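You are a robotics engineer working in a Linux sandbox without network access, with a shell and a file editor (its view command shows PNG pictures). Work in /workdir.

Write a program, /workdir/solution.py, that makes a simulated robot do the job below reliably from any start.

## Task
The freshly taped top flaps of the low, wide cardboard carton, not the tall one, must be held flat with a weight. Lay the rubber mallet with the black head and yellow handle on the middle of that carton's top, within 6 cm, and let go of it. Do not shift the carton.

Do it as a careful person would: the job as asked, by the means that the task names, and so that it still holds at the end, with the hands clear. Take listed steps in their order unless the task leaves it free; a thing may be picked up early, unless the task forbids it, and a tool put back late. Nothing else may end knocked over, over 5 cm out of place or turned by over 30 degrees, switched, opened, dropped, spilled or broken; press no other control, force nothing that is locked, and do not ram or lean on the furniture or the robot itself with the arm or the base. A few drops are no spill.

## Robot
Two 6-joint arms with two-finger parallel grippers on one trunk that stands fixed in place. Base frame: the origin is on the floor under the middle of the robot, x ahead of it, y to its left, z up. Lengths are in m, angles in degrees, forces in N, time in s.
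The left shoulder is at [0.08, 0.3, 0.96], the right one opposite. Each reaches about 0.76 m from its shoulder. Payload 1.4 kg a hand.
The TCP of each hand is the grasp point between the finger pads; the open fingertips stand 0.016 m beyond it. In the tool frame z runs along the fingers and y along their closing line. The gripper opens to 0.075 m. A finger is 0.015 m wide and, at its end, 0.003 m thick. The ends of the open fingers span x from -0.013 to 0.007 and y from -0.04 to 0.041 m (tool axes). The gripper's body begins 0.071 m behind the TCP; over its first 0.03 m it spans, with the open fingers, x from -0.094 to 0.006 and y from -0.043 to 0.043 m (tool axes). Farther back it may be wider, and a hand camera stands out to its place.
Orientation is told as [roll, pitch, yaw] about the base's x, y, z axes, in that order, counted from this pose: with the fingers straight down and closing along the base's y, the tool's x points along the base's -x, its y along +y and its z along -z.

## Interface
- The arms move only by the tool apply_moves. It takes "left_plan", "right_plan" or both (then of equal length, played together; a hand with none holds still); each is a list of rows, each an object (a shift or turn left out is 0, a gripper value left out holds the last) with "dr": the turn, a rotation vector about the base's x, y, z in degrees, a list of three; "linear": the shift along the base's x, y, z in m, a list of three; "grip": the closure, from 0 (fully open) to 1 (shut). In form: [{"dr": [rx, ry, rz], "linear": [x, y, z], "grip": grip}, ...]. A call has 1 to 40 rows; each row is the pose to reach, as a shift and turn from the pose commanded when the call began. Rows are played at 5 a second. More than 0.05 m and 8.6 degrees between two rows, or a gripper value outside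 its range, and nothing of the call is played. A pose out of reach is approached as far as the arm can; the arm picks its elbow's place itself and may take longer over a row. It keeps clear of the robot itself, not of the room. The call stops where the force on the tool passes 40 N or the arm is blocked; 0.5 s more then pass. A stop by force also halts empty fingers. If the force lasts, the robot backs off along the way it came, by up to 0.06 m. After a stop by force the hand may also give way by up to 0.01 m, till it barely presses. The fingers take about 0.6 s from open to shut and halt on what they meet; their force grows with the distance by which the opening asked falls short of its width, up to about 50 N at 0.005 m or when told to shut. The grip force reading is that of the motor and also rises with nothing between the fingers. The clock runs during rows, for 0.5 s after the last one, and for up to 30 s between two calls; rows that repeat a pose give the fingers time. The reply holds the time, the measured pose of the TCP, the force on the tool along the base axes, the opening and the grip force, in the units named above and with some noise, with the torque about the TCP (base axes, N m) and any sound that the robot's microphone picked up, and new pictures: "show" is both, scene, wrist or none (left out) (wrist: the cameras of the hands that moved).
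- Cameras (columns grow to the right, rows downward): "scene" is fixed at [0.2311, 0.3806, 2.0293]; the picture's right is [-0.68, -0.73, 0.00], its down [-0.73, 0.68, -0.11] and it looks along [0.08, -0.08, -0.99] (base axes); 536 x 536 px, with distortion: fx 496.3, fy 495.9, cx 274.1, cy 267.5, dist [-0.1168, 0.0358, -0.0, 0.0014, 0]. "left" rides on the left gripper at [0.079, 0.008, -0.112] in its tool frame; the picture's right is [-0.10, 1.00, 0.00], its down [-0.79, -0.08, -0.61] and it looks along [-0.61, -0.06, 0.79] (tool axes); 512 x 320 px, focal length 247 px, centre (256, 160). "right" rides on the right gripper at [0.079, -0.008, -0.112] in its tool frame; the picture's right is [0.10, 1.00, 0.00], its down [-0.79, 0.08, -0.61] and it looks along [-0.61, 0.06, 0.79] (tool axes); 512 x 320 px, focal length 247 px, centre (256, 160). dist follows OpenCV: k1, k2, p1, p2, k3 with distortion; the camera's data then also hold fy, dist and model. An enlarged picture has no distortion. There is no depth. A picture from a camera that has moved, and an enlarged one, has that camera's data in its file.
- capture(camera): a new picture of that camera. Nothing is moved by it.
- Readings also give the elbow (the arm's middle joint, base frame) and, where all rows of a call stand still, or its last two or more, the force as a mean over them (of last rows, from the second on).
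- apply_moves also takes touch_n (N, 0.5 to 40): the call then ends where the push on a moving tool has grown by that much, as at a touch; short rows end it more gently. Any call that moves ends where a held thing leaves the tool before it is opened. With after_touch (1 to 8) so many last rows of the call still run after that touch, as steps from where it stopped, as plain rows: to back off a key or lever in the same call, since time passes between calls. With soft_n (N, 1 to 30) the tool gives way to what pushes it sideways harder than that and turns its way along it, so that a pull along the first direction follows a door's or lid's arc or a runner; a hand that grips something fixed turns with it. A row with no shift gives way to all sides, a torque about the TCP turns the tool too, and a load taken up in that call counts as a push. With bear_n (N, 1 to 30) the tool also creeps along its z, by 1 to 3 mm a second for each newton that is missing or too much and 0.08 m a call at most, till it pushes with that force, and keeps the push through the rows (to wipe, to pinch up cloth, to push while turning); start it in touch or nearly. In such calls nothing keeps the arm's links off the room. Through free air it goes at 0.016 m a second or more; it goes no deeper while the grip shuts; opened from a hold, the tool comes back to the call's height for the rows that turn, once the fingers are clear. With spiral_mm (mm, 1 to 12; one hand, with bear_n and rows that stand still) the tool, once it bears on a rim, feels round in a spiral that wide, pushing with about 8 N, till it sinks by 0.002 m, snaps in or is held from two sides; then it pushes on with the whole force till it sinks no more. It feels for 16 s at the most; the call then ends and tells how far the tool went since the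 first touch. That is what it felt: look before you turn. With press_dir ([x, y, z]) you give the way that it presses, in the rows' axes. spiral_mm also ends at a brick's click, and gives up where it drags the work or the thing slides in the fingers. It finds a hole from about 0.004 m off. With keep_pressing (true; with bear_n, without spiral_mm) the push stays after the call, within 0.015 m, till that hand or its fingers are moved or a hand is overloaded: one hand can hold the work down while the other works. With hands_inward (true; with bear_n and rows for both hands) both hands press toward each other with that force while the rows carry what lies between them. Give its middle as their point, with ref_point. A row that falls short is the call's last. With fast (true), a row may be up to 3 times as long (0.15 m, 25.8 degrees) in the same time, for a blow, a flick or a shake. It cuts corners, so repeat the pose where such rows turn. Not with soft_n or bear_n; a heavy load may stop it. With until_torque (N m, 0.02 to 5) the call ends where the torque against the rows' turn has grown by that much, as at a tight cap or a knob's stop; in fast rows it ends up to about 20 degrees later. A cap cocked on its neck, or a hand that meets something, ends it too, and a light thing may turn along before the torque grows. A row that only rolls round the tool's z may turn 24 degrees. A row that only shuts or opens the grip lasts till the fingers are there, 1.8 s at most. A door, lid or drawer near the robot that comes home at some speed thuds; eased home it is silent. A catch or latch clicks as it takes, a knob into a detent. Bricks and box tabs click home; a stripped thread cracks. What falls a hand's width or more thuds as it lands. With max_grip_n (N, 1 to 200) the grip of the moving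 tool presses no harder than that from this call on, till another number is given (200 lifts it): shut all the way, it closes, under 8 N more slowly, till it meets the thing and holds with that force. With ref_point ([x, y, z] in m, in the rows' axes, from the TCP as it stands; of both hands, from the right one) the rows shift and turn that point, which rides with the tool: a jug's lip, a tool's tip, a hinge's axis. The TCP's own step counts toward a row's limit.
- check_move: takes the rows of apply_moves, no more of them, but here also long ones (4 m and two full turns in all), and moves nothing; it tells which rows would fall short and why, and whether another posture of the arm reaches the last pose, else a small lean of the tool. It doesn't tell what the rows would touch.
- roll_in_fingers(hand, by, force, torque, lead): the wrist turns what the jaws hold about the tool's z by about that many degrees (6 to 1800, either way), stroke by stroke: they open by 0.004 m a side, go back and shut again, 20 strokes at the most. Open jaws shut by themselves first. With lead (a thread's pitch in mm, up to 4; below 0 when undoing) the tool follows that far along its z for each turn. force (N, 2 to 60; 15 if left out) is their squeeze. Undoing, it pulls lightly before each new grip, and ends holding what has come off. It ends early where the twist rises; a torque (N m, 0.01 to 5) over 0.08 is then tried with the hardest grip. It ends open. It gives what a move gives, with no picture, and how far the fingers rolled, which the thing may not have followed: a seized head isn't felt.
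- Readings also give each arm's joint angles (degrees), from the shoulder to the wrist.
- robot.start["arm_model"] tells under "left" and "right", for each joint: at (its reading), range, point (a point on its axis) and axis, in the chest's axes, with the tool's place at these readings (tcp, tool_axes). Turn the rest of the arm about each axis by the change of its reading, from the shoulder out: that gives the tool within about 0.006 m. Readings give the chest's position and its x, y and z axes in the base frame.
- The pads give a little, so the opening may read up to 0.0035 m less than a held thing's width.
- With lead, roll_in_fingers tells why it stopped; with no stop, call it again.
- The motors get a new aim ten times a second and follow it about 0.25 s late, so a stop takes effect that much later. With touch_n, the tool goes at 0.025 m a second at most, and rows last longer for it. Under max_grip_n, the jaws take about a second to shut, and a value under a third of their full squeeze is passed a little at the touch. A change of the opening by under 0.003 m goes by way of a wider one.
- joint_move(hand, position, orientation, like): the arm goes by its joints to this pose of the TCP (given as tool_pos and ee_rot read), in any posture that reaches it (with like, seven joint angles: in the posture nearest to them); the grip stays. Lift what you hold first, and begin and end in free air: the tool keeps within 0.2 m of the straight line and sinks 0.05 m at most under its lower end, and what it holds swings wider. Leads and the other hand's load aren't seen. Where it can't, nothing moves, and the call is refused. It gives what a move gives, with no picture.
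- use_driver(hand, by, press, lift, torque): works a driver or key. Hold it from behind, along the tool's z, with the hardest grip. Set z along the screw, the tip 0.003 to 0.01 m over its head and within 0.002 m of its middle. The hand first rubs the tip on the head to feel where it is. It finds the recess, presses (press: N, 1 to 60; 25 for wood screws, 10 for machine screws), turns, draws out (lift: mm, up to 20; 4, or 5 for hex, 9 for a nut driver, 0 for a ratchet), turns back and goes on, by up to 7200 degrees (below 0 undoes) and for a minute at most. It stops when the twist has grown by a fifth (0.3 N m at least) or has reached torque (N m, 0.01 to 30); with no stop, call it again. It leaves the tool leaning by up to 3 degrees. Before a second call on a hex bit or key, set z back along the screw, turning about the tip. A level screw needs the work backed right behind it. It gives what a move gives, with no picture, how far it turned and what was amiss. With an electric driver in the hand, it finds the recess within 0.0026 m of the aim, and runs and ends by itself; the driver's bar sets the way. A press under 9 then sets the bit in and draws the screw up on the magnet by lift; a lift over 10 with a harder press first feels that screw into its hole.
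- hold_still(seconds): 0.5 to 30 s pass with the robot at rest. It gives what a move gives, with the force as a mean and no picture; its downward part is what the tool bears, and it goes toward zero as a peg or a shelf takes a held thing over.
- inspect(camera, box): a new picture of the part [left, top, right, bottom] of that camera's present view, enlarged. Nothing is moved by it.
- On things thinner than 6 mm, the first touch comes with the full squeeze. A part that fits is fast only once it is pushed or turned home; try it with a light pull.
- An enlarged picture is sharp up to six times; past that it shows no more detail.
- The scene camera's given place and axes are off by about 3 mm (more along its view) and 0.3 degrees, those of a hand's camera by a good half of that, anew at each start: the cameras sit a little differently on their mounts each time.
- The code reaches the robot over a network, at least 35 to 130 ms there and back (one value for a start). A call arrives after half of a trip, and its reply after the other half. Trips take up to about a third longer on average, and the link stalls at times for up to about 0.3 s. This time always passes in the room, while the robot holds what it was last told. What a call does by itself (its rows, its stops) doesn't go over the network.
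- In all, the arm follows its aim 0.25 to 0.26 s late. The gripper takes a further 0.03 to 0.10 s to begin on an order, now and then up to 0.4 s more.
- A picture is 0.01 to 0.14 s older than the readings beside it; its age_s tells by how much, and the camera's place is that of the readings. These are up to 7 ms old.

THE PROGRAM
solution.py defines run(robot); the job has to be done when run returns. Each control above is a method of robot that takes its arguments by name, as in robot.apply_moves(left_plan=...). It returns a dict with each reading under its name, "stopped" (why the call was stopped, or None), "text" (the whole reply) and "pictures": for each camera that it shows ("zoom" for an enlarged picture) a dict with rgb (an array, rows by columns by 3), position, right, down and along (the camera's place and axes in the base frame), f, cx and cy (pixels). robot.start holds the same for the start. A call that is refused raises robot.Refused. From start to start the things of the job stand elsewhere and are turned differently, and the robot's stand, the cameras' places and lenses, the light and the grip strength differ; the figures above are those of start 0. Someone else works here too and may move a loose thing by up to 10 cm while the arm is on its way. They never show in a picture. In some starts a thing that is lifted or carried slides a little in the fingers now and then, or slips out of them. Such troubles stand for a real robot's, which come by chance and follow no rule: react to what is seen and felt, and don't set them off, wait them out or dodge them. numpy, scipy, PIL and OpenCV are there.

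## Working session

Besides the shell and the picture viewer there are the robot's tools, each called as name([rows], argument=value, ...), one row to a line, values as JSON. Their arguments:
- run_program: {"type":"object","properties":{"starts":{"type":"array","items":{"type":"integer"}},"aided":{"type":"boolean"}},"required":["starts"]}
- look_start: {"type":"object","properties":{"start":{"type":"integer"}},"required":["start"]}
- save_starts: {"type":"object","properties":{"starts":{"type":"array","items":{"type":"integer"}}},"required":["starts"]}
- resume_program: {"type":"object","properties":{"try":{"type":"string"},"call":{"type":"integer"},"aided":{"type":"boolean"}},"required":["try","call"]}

Start 0 reads:
time: 0.0
left_tool_pos: [0.4973, 0.2973, 0.8743]
left_ee_rot: [-0.3, 0.0, -0.6]
left_contact_force: [0.2, -0.6, 0.0]
left_wrist_torque: [-0.01, 0.0, -0.01]
left_finger_gap: 0.0751
left_gripper_force: 0.0
left_joint angles: [0.3, 52.3, 0.0, 53.0, 74.7, 89.7, -0.4]
left_elbow: [0.2893, 0.2979, 1.1226]
right_tool_pos: [0.3978, -0.3029, 0.8843]
right_ee_rot: [-0.4, -0.1, 0.0]
right_contact_force: [0.1, -0.8, -1.3]
right_wrist_torque: [0.01, -0.02, 0.01]
right_finger_gap: 0.075
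right_gripper_force: 0.0
right_joint angles: [-0.3, 26.8, 0.0, 93.2, 59.8, 90.4, -0.3]
right_elbow: [0.1965, -0.3035, 1.1959]
chest position: [0.0, 0.0001, 0.9601]
chest axes: [[1.0, 0.0, 0.0], [0.0, 1.0, 0.0], [0.0, 0.0, 1.0]]
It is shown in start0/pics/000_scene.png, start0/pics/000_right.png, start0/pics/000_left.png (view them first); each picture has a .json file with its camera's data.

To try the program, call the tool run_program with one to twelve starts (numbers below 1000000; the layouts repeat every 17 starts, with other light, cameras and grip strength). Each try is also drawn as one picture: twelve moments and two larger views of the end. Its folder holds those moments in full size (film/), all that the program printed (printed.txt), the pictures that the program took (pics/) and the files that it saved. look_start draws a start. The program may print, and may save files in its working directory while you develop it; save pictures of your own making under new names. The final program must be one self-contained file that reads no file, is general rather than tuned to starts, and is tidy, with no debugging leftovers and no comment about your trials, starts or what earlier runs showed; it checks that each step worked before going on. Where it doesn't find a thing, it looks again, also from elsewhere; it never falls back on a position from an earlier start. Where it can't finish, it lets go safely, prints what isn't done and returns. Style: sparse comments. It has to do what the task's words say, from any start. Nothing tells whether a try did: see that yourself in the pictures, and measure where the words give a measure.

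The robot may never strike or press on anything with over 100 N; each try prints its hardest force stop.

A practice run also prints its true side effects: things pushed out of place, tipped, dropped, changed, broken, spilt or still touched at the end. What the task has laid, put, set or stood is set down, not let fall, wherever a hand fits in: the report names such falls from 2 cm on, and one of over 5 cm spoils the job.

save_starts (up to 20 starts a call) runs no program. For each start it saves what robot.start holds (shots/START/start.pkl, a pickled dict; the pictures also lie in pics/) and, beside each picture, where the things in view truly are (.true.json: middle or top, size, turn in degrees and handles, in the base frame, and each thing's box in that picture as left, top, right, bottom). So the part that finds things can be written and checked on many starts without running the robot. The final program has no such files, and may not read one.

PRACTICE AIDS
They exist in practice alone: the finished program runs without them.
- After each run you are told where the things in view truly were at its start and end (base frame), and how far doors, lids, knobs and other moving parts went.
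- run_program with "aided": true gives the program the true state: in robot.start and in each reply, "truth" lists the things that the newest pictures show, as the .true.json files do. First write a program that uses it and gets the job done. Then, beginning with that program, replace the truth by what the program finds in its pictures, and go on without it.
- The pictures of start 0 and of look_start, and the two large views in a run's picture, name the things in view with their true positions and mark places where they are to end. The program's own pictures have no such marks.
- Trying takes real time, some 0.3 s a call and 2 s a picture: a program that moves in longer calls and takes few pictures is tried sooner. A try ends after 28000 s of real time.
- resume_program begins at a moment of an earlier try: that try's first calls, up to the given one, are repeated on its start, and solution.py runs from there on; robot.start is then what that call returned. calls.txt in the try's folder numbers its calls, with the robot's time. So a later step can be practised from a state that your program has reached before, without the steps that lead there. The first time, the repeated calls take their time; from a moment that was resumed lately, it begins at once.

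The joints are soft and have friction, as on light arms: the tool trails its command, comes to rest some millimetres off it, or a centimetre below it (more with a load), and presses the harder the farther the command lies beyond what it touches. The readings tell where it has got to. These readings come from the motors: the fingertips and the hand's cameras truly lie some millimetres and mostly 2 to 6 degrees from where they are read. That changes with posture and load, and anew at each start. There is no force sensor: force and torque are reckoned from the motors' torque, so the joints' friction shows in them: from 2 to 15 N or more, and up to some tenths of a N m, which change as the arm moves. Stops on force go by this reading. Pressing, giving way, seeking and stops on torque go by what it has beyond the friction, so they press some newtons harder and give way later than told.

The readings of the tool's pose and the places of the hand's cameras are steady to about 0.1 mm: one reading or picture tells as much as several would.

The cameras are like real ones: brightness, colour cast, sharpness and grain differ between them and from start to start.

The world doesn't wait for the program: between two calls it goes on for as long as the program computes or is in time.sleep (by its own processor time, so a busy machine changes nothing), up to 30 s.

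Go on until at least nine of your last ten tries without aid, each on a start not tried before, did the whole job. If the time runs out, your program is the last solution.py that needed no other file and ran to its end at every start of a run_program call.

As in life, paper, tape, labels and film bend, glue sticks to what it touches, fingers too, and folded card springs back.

```bash
cd /workdir; ls -laR . | head -50; cat start0/pics/*.json; nproc; python3 -c "import cv2, scipy, numpy; print(cv2.__version__, scipy.__version__, numpy.__version__)"; pip list 2>/dev/null
```

```text
.:
total 16
drwxr-xr-x  4 agent agent 4096 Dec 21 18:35 .
drwxr-xr-x 22 root  root  4096 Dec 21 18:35 ..
drwxr-xr-x  2 agent agent 4096 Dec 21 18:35 pics
drwxr-xr-x  3 agent agent 4096 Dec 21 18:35 start0

./pics:
total 8
drwxr-xr-x 2 agent agent 4096 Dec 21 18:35 .
drwxr-xr-x 4 agent agent 4096 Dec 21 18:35 ..

./start0:
total 12
drwxr-xr-x 3 agent agent 4096 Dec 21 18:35 .
drwxr-xr-x 4 agent agent 4096 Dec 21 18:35 ..
drwxr-xr-x 2 agent agent 4096 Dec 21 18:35 pics

./start0/pics:
total 704
drwxr-xr-x 2 agent agent   4096 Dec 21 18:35 .
drwxr-xr-x 3 agent agent   4096 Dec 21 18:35 ..
-rw-r--r-- 1 agent agent    199 Jan  1  1970 000_left.json
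-rw-r--r-- 1 agent agent 183168 Jan  1  1970 000_left.png
-rw-r--r-- 1 agent agent    200 Jan  1  1970 000_right.json
-rw-r--r-- 1 agent agent 179437 Jan  1  1970 000_right.png
-rw-r--r-- 1 agent agent    275 Jan  1  1970 000_scene.json
-rw-r--r-- 1 agent agent 332797 Jan  1  1970 000_scene.png
{"position": [0.4184, 0.3067, 0.9863], "right": [0.1102, 0.994, -0.0037], "down": [0.7857, -0.0848, 0.6127], "along": [0.6087, -0.0704, -0.7903], "f": 247.1, "cx": 256.0, "cy": 160.0, "age_s": 0.068}{"position": [0.3175, -0.3105, 0.9962], "right": [-0.0962, 0.9953, -0.0062], "down": [0.7859, 0.0798, 0.6132], "along": [0.6108, 0.0541, -0.7899], "f": 247.1, "cx": 256.0, "cy": 160.0, "age_s": 0.075}{"position": [0.2311, 0.3806, 2.0293], "right": [-0.6832, -0.7302, 0.0], "down": [-0.7257, 0.6791, -0.1106], "along": [0.0807, -0.0756, -0.9939], "f": 496.3, "cx": 274.1, "cy": 267.5, "fy": 495.9, "dist": [-0.1168, 0.0358, -0.0, 0.0014, 0], "model": "radial", "age_s": 0.065}2
4.12.0 1.16.1 2.3.5
```

View /workdir/start0/pics/000_scene.png

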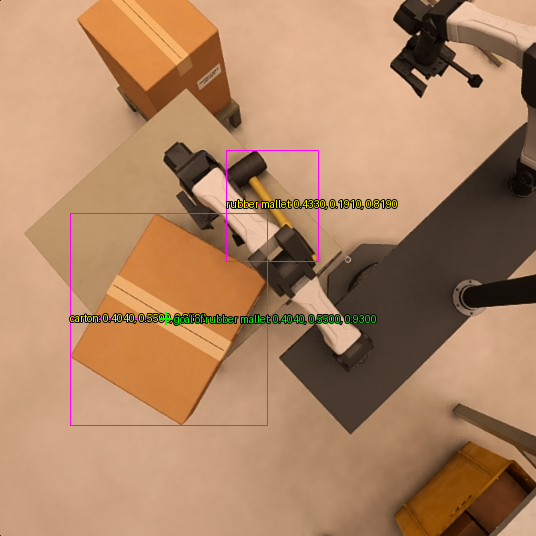

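View /workdir/start0/pics/000_right.png

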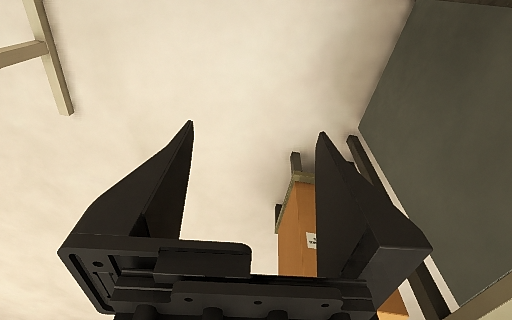

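View /workdir/start0/pics/000_left.png

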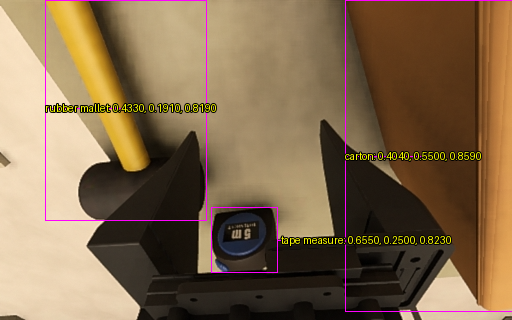

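save_starts(starts=[0,1,2,3,4,5,6,7,8,9,10,11,12,13,14,15,16])

```text
shots/0: start.pkl, pics/000_scene.true.json, pics/000_right.true.json, pics/000_left.true.json
shots/1: start.pkl, pics/000_scene.true.json, pics/000_right.true.json, pics/000_left.true.json
shots/2: start.pkl, pics/000_scene.true.json, pics/000_right.true.json, pics/000_left.true.json
shots/3: start.pkl, pics/000_scene.true.json, pics/000_right.true.json, pics/000_left.true.json
shots/4: start.pkl, pics/000_scene.true.json, pics/000_right.true.json, pics/000_left.true.json
shots/5: start.pkl, pics/000_scene.true.json, pics/000_right.true.json, pics/000_left.true.json
shots/6: start.pkl, pics/000_scene.true.json, pics/000_right.true.json, pics/000_left.true.json
shots/7: start.pkl, pics/000_scene.true.json, pics/000_right.true.json, pics/000_left.true.json
shots/8: start.pkl, pics/000_scene.true.json, pics/000_right.true.json, pics/000_left.true.json
shots/9: start.pkl, pics/000_scene.true.json, pics/000_right.true.json, pics/000_left.true.json
shots/10: start.pkl, pics/000_scene.true.json, pics/000_right.true.json, pics/000_left.true.json
shots/11: start.pkl, pics/000_scene.true.json, pics/000_right.true.json, pics/000_left.true.json
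shots/12: start.pkl, pics/000_scene.true.json, pics/000_right.true.json, pics/000_left.true.json
shots/13: start.pkl, pics/000_scene.true.json, pics/000_right.true.json, pics/000_left.true.json
shots/14: start.pkl, pics/000_scene.true.json, pics/000_right.true.json, pics/000_left.true.json
shots/15: start.pkl, pics/000_scene.true.json, pics/000_right.true.json, pics/000_left.true.json
shots/16: start.pkl, pics/000_scene.true.json, pics/000_right.true.json, pics/000_left.true.json
```

```bash
cd /workdir; ls -R shots/0; cat shots/0/pics/*.true.json; python3 -c "
import pickle,pprint
d=pickle.load(open('shots/0/start.pkl','rb'))
for k,v in d.items():
    if k=='pictures':
        for c,p in v.items(): print(c,{a:(b if a!='rgb' else b.shape) for a,b in p.items()})
    else: print(k, v)
"
python3 - <<E
import cv2,numpy as np,pickle
ims=[]
for s in range(17):
    d=pickle.load(open(f'/workdir/shots/{s}/start.pkl','rb'))
    im=np.array(d['pictures']['scene']['rgb'])[:,:,::-1].copy()
    print(s,im.shape,{a:b for a,b in d['pictures']['scene'].items() if a!='rgb'}, d['left_tool_pos'],d['right_tool_pos'], d['chest position'] if 'chest position' in d else None)
    im=cv2.resize(im,(536,536))
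    cv2.putText(im,str(s),(10,30),0,1,(0,0,255),2)
    ims.append(im)
ims.append(ims[0]*0)
for k in range(3):
    a=ims[k*6:k*6+6]
    cv2.imwrite(f'/workdir/m{k}.png',np.vstack([np.hstack(a[:3]),np.hstack(a[3:])]))
E
```

```text
shots/0:
pics
start.pkl

shots/0/pics:
000_left.json
000_left.png
000_left.true.json
000_right.json
000_right.png
000_right.true.json
000_scene.json
000_scene.png
000_scene.true.json
{"time_s": 0.0, "things": [{"name": "rubber mallet", "centre": [0.433, 0.191, 0.819], "size": [0.319, 0.101, 0.058], "yaw": -7.0, "tilt": 0, "foot_top_z": [0.79, 0.848], "handles": [[0.333, 0.203, 0.805]], "box": [45, 0, 206, 220]}, {"name": "carton", "centre": [0.404, 0.55, 0.859], "size": [0.38, 0.3, 0.137], "yaw": -73.0, "tilt": 0, "foot_top_z": [0.79, 0.927], "box": [345, 0, 512, 311]}, {"name": "tape measure", "centre": [0.655, 0.25, 0.823], "size": [0.072, 0.032, 0.067], "yaw": -90.0, "tilt": 1, "foot_top_z": [0.79, 0.857], "box": [211, 207, 277, 272]}]}{"time_s": 0.0, "things": [{"name": "rubber mallet", "centre": [0.433, 0.191, 0.819], "size": [0.319, 0.101, 0.058], "yaw": -7.0, "tilt": 0, "foot_top_z": [0.79, 0.848], "handles": [[0.333, 0.203, 0.805]]}, {"name": "carton", "centre": [0.404, 0.55, 0.859], "size": [0.38, 0.3, 0.137], "yaw": -73.0, "tilt": 0, "foot_top_z": [0.79, 0.927]}, {"name": "tape measure", "centre": [0.655, 0.25, 0.823], "size": [0.072, 0.032, 0.067], "yaw": -90.0, "tilt": 1, "foot_top_z": [0.79, 0.857]}]}{"time_s": 0.0, "things": [{"name": "rubber mallet", "centre": [0.433, 0.191, 0.819], "size": [0.319, 0.101, 0.058], "yaw": -7.0, "tilt": 0, "foot_top_z": [0.79, 0.848], "handles": [[0.333, 0.203, 0.805]], "box": [226, 150, 318, 261]}, {"name": "carton", "centre": [0.404, 0.55, 0.859], "size": [0.38, 0.3, 0.137], "yaw": -73.0, "tilt":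 0, "foot_top_z": [0.79, 0.927], "box": [70, 213, 267, 425]}, {"name": "tape measure", "centre": [0.655, 0.25, 0.823], "size": [0.072, 0.032, 0.067], "yaw": -90.0, "tilt": 1, "foot_top_z": [0.79, 0.857]}]}stopped None
text time: 0.0
left_tool_pos: [0.4973, 0.2973, 0.8743]
left_ee_rot: [-0.3, 0.0, -0.6]
left_contact_force: [0.2, -0.6, 0.0]
left_wrist_torque: [-0.01, 0.0, -0.01]
left_finger_gap: 0.0751
left_gripper_force: 0.0
left_joint angles: [0.3, 52.3, 0.0, 53.0, 74.7, 89.7, -0.4]
left_elbow: [0.2893, 0.2979, 1.1226]
right_tool_pos: [0.3978, -0.3029, 0.8843]
right_ee_rot: [-0.4, -0.1, 0.0]
right_contact_force: [0.1, -0.8, -1.3]
right_wrist_torque: [0.01, -0.02, 0.01]
right_finger_gap: 0.075
right_gripper_force: 0.0
right_joint angles: [-0.3, 26.8, 0.0, 93.2, 59.8, 90.4, -0.3]
right_elbow: [0.1965, -0.3035, 1.1959]
chest position: [0.0, 0.0001, 0.9601]
chest axes: [[1.0, 0.0, 0.0], [0.0, 1.0, 0.0], [0.0, 0.0, 1.0]]
time 0.0
left_tool_pos [0.4973, 0.2973, 0.8743]
left_ee_rot [-0.3, 0.0, -0.6]
left_contact_force [0.2, -0.6, 0.0]
left_wrist_torque [-0.01, 0.0, -0.01]
left_finger_gap 0.0751
left_gripper_force 0.0
left_joint angles [0.3, 52.3, 0.0, 53.0, 74.7, 89.7, -0.4]
left_elbow [0.2893, 0.2979, 1.1226]
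right_tool_pos [0.3978, -0.3029, 0.8843]
right_ee_rot [-0.4, -0.1, 0.0]
right_contact_force [0.1, -0.8, -1.3]
right_wrist_torque [0.01, -0.02, 0.01]
right_finger_gap 0.075
right_gripper_force 0.0
right_joint angles [-0.3, 26.8, 0.0, 93.2, 59.8, 90.4, -0.3]
right_elbow [0.1965, -0.3035, 1.1959]
chest position [0.0, 0.0001, 0.9601]
chest axes [[1.0, 0.0, 0.0], [0.0, 1.0, 0.0], [0.0, 0.0, 1.0]]
scene {'position': array([0.2311, 0.3806, 2.0293]), 'right': array([-0.6832, -0.7302,  0.    ]), 'down': array([-0.7257,  0.6791, -0.1106]), 'along': array([ 0.0807, -0.0756, -0.9939]), 'f': 496.3, 'cx': 274.1, 'cy': 267.5, 'fy': 495.9, 'dist': array([-0.1168,  0.0358, -0.    ,  0.0014,  0.    ]), 'model': 'radial', 'age_s': 0.065, 'rgb': (536, 536, 3)}
right {'position': array([ 0.3175, -0.3105,  0.9962]), 'right': array([-0.0962,  0.9953, -0.0062]), 'down': array([0.7859, 0.0798, 0.6132]), 'along': array([ 0.6108,  0.0541, -0.7899]), 'f': 247.1, 'cx': 256.0, 'cy': 160.0, 'age_s': 0.075, 'rgb': (320, 512, 3)}
left {'position': array([0.4184, 0.3067, 0.9863]), 'right': array([ 0.1102,  0.994 , -0.0037]), 'down': array([ 0.7857, -0.0848,  0.6127]), 'along': array([ 0.6087, -0.0704, -0.7903]), 'f': 247.1, 'cx': 256.0, 'cy': 160.0, 'age_s': 0.068, 'rgb': (320, 512, 3)}
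arm_model {'left': {'at': [0.27, 52.32, 0.0, 52.96, 74.69, 89.69, -0.37], 'range': [[-148.0, 173.0], [-88.0, 118.0], [0.0, 0.0], [2.0, 175.0], [-88.0, 88.0], [2.0, 178.0], [-118.0, 118.0]], 'point': [[0.06, 0.3, -0.0409], [0.08, 0.2999, 0.0], [0.08, 0.2999, 0.0], [0.2889, 0.2989, 0.1614], [0.5411, 0.2977, 0.1547], [0.5806, 0.2975, 0.0808], [0.5412, 0.2975, 0.0454]], 'axis': [[0.0, 0.0, -1.0], [0.0047, 1.0, 0.0], [0.0, 0.0, 0.0], [0.0047, 1.0, 0.0], [0.0047, 1.0, 0.0], [1.0, -0.0047, 0.0007], [-0.0007, 0.0054, 1.0]], 'slides': [False, False, False, False, False, False, False], 'tcp': [0.4973, 0.2973, -0.0856], 'tool_axes': [[-0.9999, 0.0113, -0.0008], [0.0113, 0.9999, -0.0054], [0.0007, -0.0054, -1.0]]}, 'right': {'at': [-0.27, 26.82, 0.0, 93.25, 59.8, 90.43, -0.26], 'range': [[-148.0, 173.0], [-88.0, 118.0], [0.0, 0.0], [2.0, 175.0], [-88.0, 88.0], [2.0, 178.0], [-118.0, 118.0]], 'point': [[0.06, -0.3, -0.0409], [0.08, -0.3001, 0.0], [0.08, -0.3001, 0.0], [0.1991, -0.3006, 0.2356], [0.4412, -0.3017, 0.1648], [0.4809, -0.302, 0.0909], [0.4415, -0.302, 0.0555]], 'axis': [[0.0, 0.0, 1.0], [0.0046, 1.0, 0.0], [0.0, 0.0, 0.0], [0.0046, 1.0, 0.0], [0.0046, 1.0, 0.0], [-1.0, 0.0046, -0.0024], [0.0024, -0.0076, -1.0]], 'slides': [False, False, False, False, False, False, False], 'tcp': [0.3978, -0.303, -0.0756], 'tool_axes': [[-1.0, 0.0001, -0.0024], [0.0001, 1.0, -0.0076], [0.0024, -0.0076, -1.0]]}}
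0 (536, 536, 3) {'position': array([0.2311, 0.3806, 2.0293]), 'right': array([-0.6832, -0.7302,  0.    ]), 'down': array([-0.7257,  0.6791, -0.1106]), 'along': array([ 0.0807, -0.0756, -0.9939]), 'f': 496.3, 'cx': 274.1, 'cy': 267.5, 'fy': 495.9, 'dist': array([-0.1168,  0.0358, -0.    ,  0.0014,  0.    ]), 'model': 'radial', 'age_s': 0.065} [0.4973, 0.2973, 0.8743] [0.3978, -0.3029, 0.8843] [0.0, 0.0001, 0.9601]
1 (536, 536, 3) {'position': array([0.1953, 0.0089, 1.8701]), 'right': array([-0.0455, -0.999 ,  0.    ]), 'down': array([-0.9444,  0.043 , -0.3261]), 'along': array([ 0.3258, -0.0148, -0.9453]), 'f': 507.9, 'cx': 274.1, 'cy': 267.5, 'fy': 507.4, 'dist': array([-0.1168,  0.0358, -0.    ,  0.0014,  0.    ]), 'model': 'radial', 'age_s': 0.105} [0.3978, 0.2976, 0.8859] [0.3976, -0.3009, 0.8844] [0.0001, -0.0001, 0.96]
2 (536, 536, 3) {'position': array([0.5705, 0.2859, 2.011 ]), 'right': array([-0.3943,  0.919 ,  0.    ]), 'down': array([ 0.91  ,  0.3904, -0.1394]), 'along': array([-0.1281, -0.055 , -0.9902]), 'f': 478.6, 'cx': 274.1, 'cy': 267.5, 'fy': 478.2, 'dist': array([-0.1168,  0.0358, -0.    ,  0.0014,  0.    ]), 'model': 'radial', 'age_s': 0.099} [0.1907, 0.6315, 0.8928] [0.3981, -0.3009, 0.8846] [0.0002, 0.0002, 0.9601]
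3 (536, 536, 3) {'position': array([ 0.5601, -0.0677,  1.8834]), 'right': array([0.9978, 0.0668, 0.    ]), 'down': array([ 0.0666, -0.9942, -0.0842]), 'along': array([-0.0056,  0.084 , -0.9964]), 'f': 503.0, 'cx': 274.1, 'cy': 267.5, 'fy': 502.5, 'dist': array([-0.1168,  0.0358, -0.    ,  0.0014,  0.    ]), 'model': 'radial', 'age_s': 0.056} [0.3967, 0.2999, 0.8844] [0.3968, -0.3005, 0.8839] [-0.0, 0.0001, 0.96]
4 (536, 536, 3) {'position': array([0.4463, 0.2225, 1.904 ]), 'right': array([-0.9763, -0.2162,  0.    ]), 'down': array([-0.2158,  0.9745, -0.061 ]), 'along': array([ 0.0132, -0.0596, -0.9981]), 'f': 461.0, 'cx': 274.1, 'cy': 267.5, 'fy': 460.5, 'dist': array([-0.1168,  0.0358, -0.    ,  0.0014,  0.    ]), 'model': 'radial', 'age_s': 0.076} [0.3974, 0.2996, 0.8855] [0.398, -0.2981, 0.8844] [0.0003, 0.0003, 0.96]
5 (536, 536, 3) {'position': array([ 0.2043, -0.1231,  1.8388]), 'right': array([ 0.4527, -0.8917,  0.    ]), 'down': array([-0.8581, -0.4357, -0.2717]), 'along': array([ 0.2422,  0.123 , -0.9624]), 'f': 458.9, 'cx': 274.1, 'cy': 267.5, 'fy': 458.5, 'dist': array([-0.1168,  0.0358, -0.    ,  0.0014,  0.    ]), 'model': 'radial', 'age_s': 0.048} [0.3991, 0.3028, 0.8844] [0.3949, -0.3028, 0.8843] [0.0001, -0.0, 0.9599]
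6 (536, 536, 3) {'position': array([0.7692, 0.2064, 1.8334]), 'right': array([-0.8254,  0.5645,  0.    ]), 'down': array([ 0.5262,  0.7694, -0.3621]), 'along': array([-0.2044, -0.2989, -0.9321]), 'f': 533.1, 'cx': 274.1, 'cy': 267.5, 'fy': 532.6, 'dist': array([-0.1168,  0.0358, -0.    ,  0.0014,  0.    ]), 'model': 'radial', 'age_s': 0.076} [0.3979, 0.301, 0.8845] [0.3972, -0.2991, 0.8842] [0.0, 0.0, 0.96]
7 (536, 536, 3) {'position': array([0.3871, 0.0248, 1.824 ]), 'right': array([-0.1474, -0.9891,  0.    ]), 'down': array([-0.9738,  0.1451, -0.175 ]), 'along': array([ 0.1731, -0.0258, -0.9846]), 'f': 549.2, 'cx': 274.1, 'cy': 267.5, 'fy': 548.7, 'dist': array([-0.1168,  0.0358, -0.    ,  0.0014,  0.    ]), 'model': 'radial', 'age_s': 0.049} [0.3973, 0.3006, 0.884] [0.3975, -0.3008, 0.8832] [-0.0001, 0.0001, 0.96]
8 (536, 536, 3) {'position': array([0.294 , 0.1242, 1.8868]), 'right': array([-0.178, -0.984,  0.   ]), 'down': array([-0.9662,  0.1748, -0.1893]), 'along': array([ 0.1863, -0.0337, -0.9819]), 'f': 487.2, 'cx': 274.1, 'cy': 267.5, 'fy': 486.7, 'dist': array([-0.1168,  0.0358, -0.    ,  0.0014,  0.    ]), 'model': 'radial', 'age_s': 0.071} [0.3071, 0.3001, 0.8847] [0.3962, -0.302, 0.8841] [-0.0, -0.0001, 0.9599]
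9 (536, 536, 3) {'position': array([0.5492, 0.169 , 1.8794]), 'right': array([-0.6075,  0.7943,  0.    ]), 'down': array([ 0.7839,  0.5996, -0.1613]), 'along': array([-0.1281, -0.098 , -0.9869]), 'f': 447.4, 'cx': 274.1, 'cy': 267.5, 'fy': 447.0, 'dist': array([-0.1168,  0.0358, -0.    ,  0.0014,  0.    ]), 'model': 'radial', 'age_s': 0.081} [0.3935, 0.303, 0.8896] [0.3943, -0.3007, 0.8846] [0.0, -0.0002, 0.96]
10 (536, 536, 3) {'position': array([0.3611, 0.3729, 1.9919]), 'right': array([-0.937 , -0.3494,  0.    ]), 'down': array([-0.3474,  0.9317, -0.1056]), 'along': array([ 0.0369, -0.0989, -0.9944]), 'f': 435.4, 'cx': 274.1, 'cy': 267.5, 'fy': 435.0, 'dist': array([-0.1168,  0.0358, -0.    ,  0.0014,  0.    ]), 'model': 'radial', 'age_s': 0.044} [0.3069, 0.2989, 0.885] [0.3984, -0.3005, 0.8843] [0.0001, -0.0001, 0.9602]
11 (536, 536, 3) {'position': array([ 0.2807, -0.0063,  2.1924]), 'right': array([ 0.1057, -0.9944,  0.    ]), 'down': array([-0.9699, -0.1031, -0.2206]), 'along': array([ 0.2194,  0.0233, -0.9754]), 'f': 642.8, 'cx': 274.1, 'cy': 267.5, 'fy': 642.2, 'dist': array([-0.1168,  0.0358, -0.    ,  0.0014,  0.    ]), 'model': 'radial', 'age_s': 0.093} [0.3976, 0.3013, 0.886] [0.3978, -0.3027, 0.8847] [0.0001, 0.0001, 0.96]
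12 (536, 536, 3) {'position': array([ 0.356 , -0.1022,  1.8262]), 'right': array([ 0.6391, -0.7691,  0.    ]), 'down': array([-0.7565, -0.6286, -0.1805]), 'along': array([ 0.1388,  0.1154, -0.9836]), 'f': 552.2, 'cx': 274.1, 'cy': 267.5, 'fy': 551.7, 'dist': array([-0.1168,  0.0358, -0.    ,  0.0014,  0.    ]), 'model': 'radial', 'age_s': 0.049} [0.3983, 0.3006, 0.8846] [0.3941, -0.3032, 0.8845] [0.0002, -0.0001, 0.9602]
13 (536, 536, 3) {'position': array([ 0.1615, -0.1285,  2.1673]), 'right': array([ 0.3116, -0.9502,  0.    ]), 'down': array([-0.9027, -0.296 , -0.3122]), 'along': array([ 0.2967,  0.0973, -0.95  ]), 'f': 642.8, 'cx': 274.1, 'cy': 267.5, 'fy': 642.2, 'dist': array([-0.1168,  0.0358, -0.    ,  0.0014,  0.    ]), 'model': 'radial', 'age_s': 0.086} [0.3981, 0.3025, 0.884] [0.394, -0.3007, 0.8842] [-0.0001, -0.0001, 0.96]
14 (536, 536, 3) {'position': array([ 0.3009, -0.0294,  1.8724]), 'right': array([ 0.2024, -0.9793,  0.    ]), 'down': array([-0.9625, -0.199 , -0.1842]), 'along': array([ 0.1804,  0.0373, -0.9829]), 'f': 491.1, 'cx': 274.1, 'cy': 267.5, 'fy': 490.6, 'dist': array([-0.1168,  0.0358, -0.    ,  0.0014,  0.    ]), 'model': 'radial', 'age_s': 0.079} [0.3987, 0.2977, 0.8861] [0.3992, -0.3002, 0.8847] [-0.0, 0.0, 0.9601]
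15 (536, 536, 3) {'position': array([ 0.737 , -0.0125,  1.8599]), 'right': array([0.5222, 0.8528, 0.    ]), 'down': array([ 0.8481, -0.5193, -0.1054]), 'along': array([-0.0898,  0.055 , -0.9944]), 'f': 552.8, 'cx': 274.1, 'cy': 267.5, 'fy': 552.3, 'dist': array([-0.1168,  0.0358, -0.    ,  0.0014,  0.    ]), 'model': 'radial', 'age_s': 0.108} [0.3972, 0.2997, 0.8857] [0.3973, -0.3025, 0.8845] [-0.0001, -0.0, 0.9601]
16 (536, 536, 3) {'position': array([ 0.2904, -0.0502,  1.8385]), 'right': array([ 0.2506, -0.9681,  0.    ]), 'down': array([-0.9353, -0.2421, -0.258 ]), 'along': array([ 0.2498,  0.0646, -0.9661]), 'f': 436.5, 'cx': 274.1, 'cy': 267.5, 'fy': 436.1, 'dist': array([-0.1168,  0.0358, -0.    ,  0.0014,  0.    ]), 'model': 'radial', 'age_s': 0.082} [0.3973, 0.3002, 0.885] [0.397, -0.3026, 0.8846] [0.0001, 0.0, 0.9599]
```

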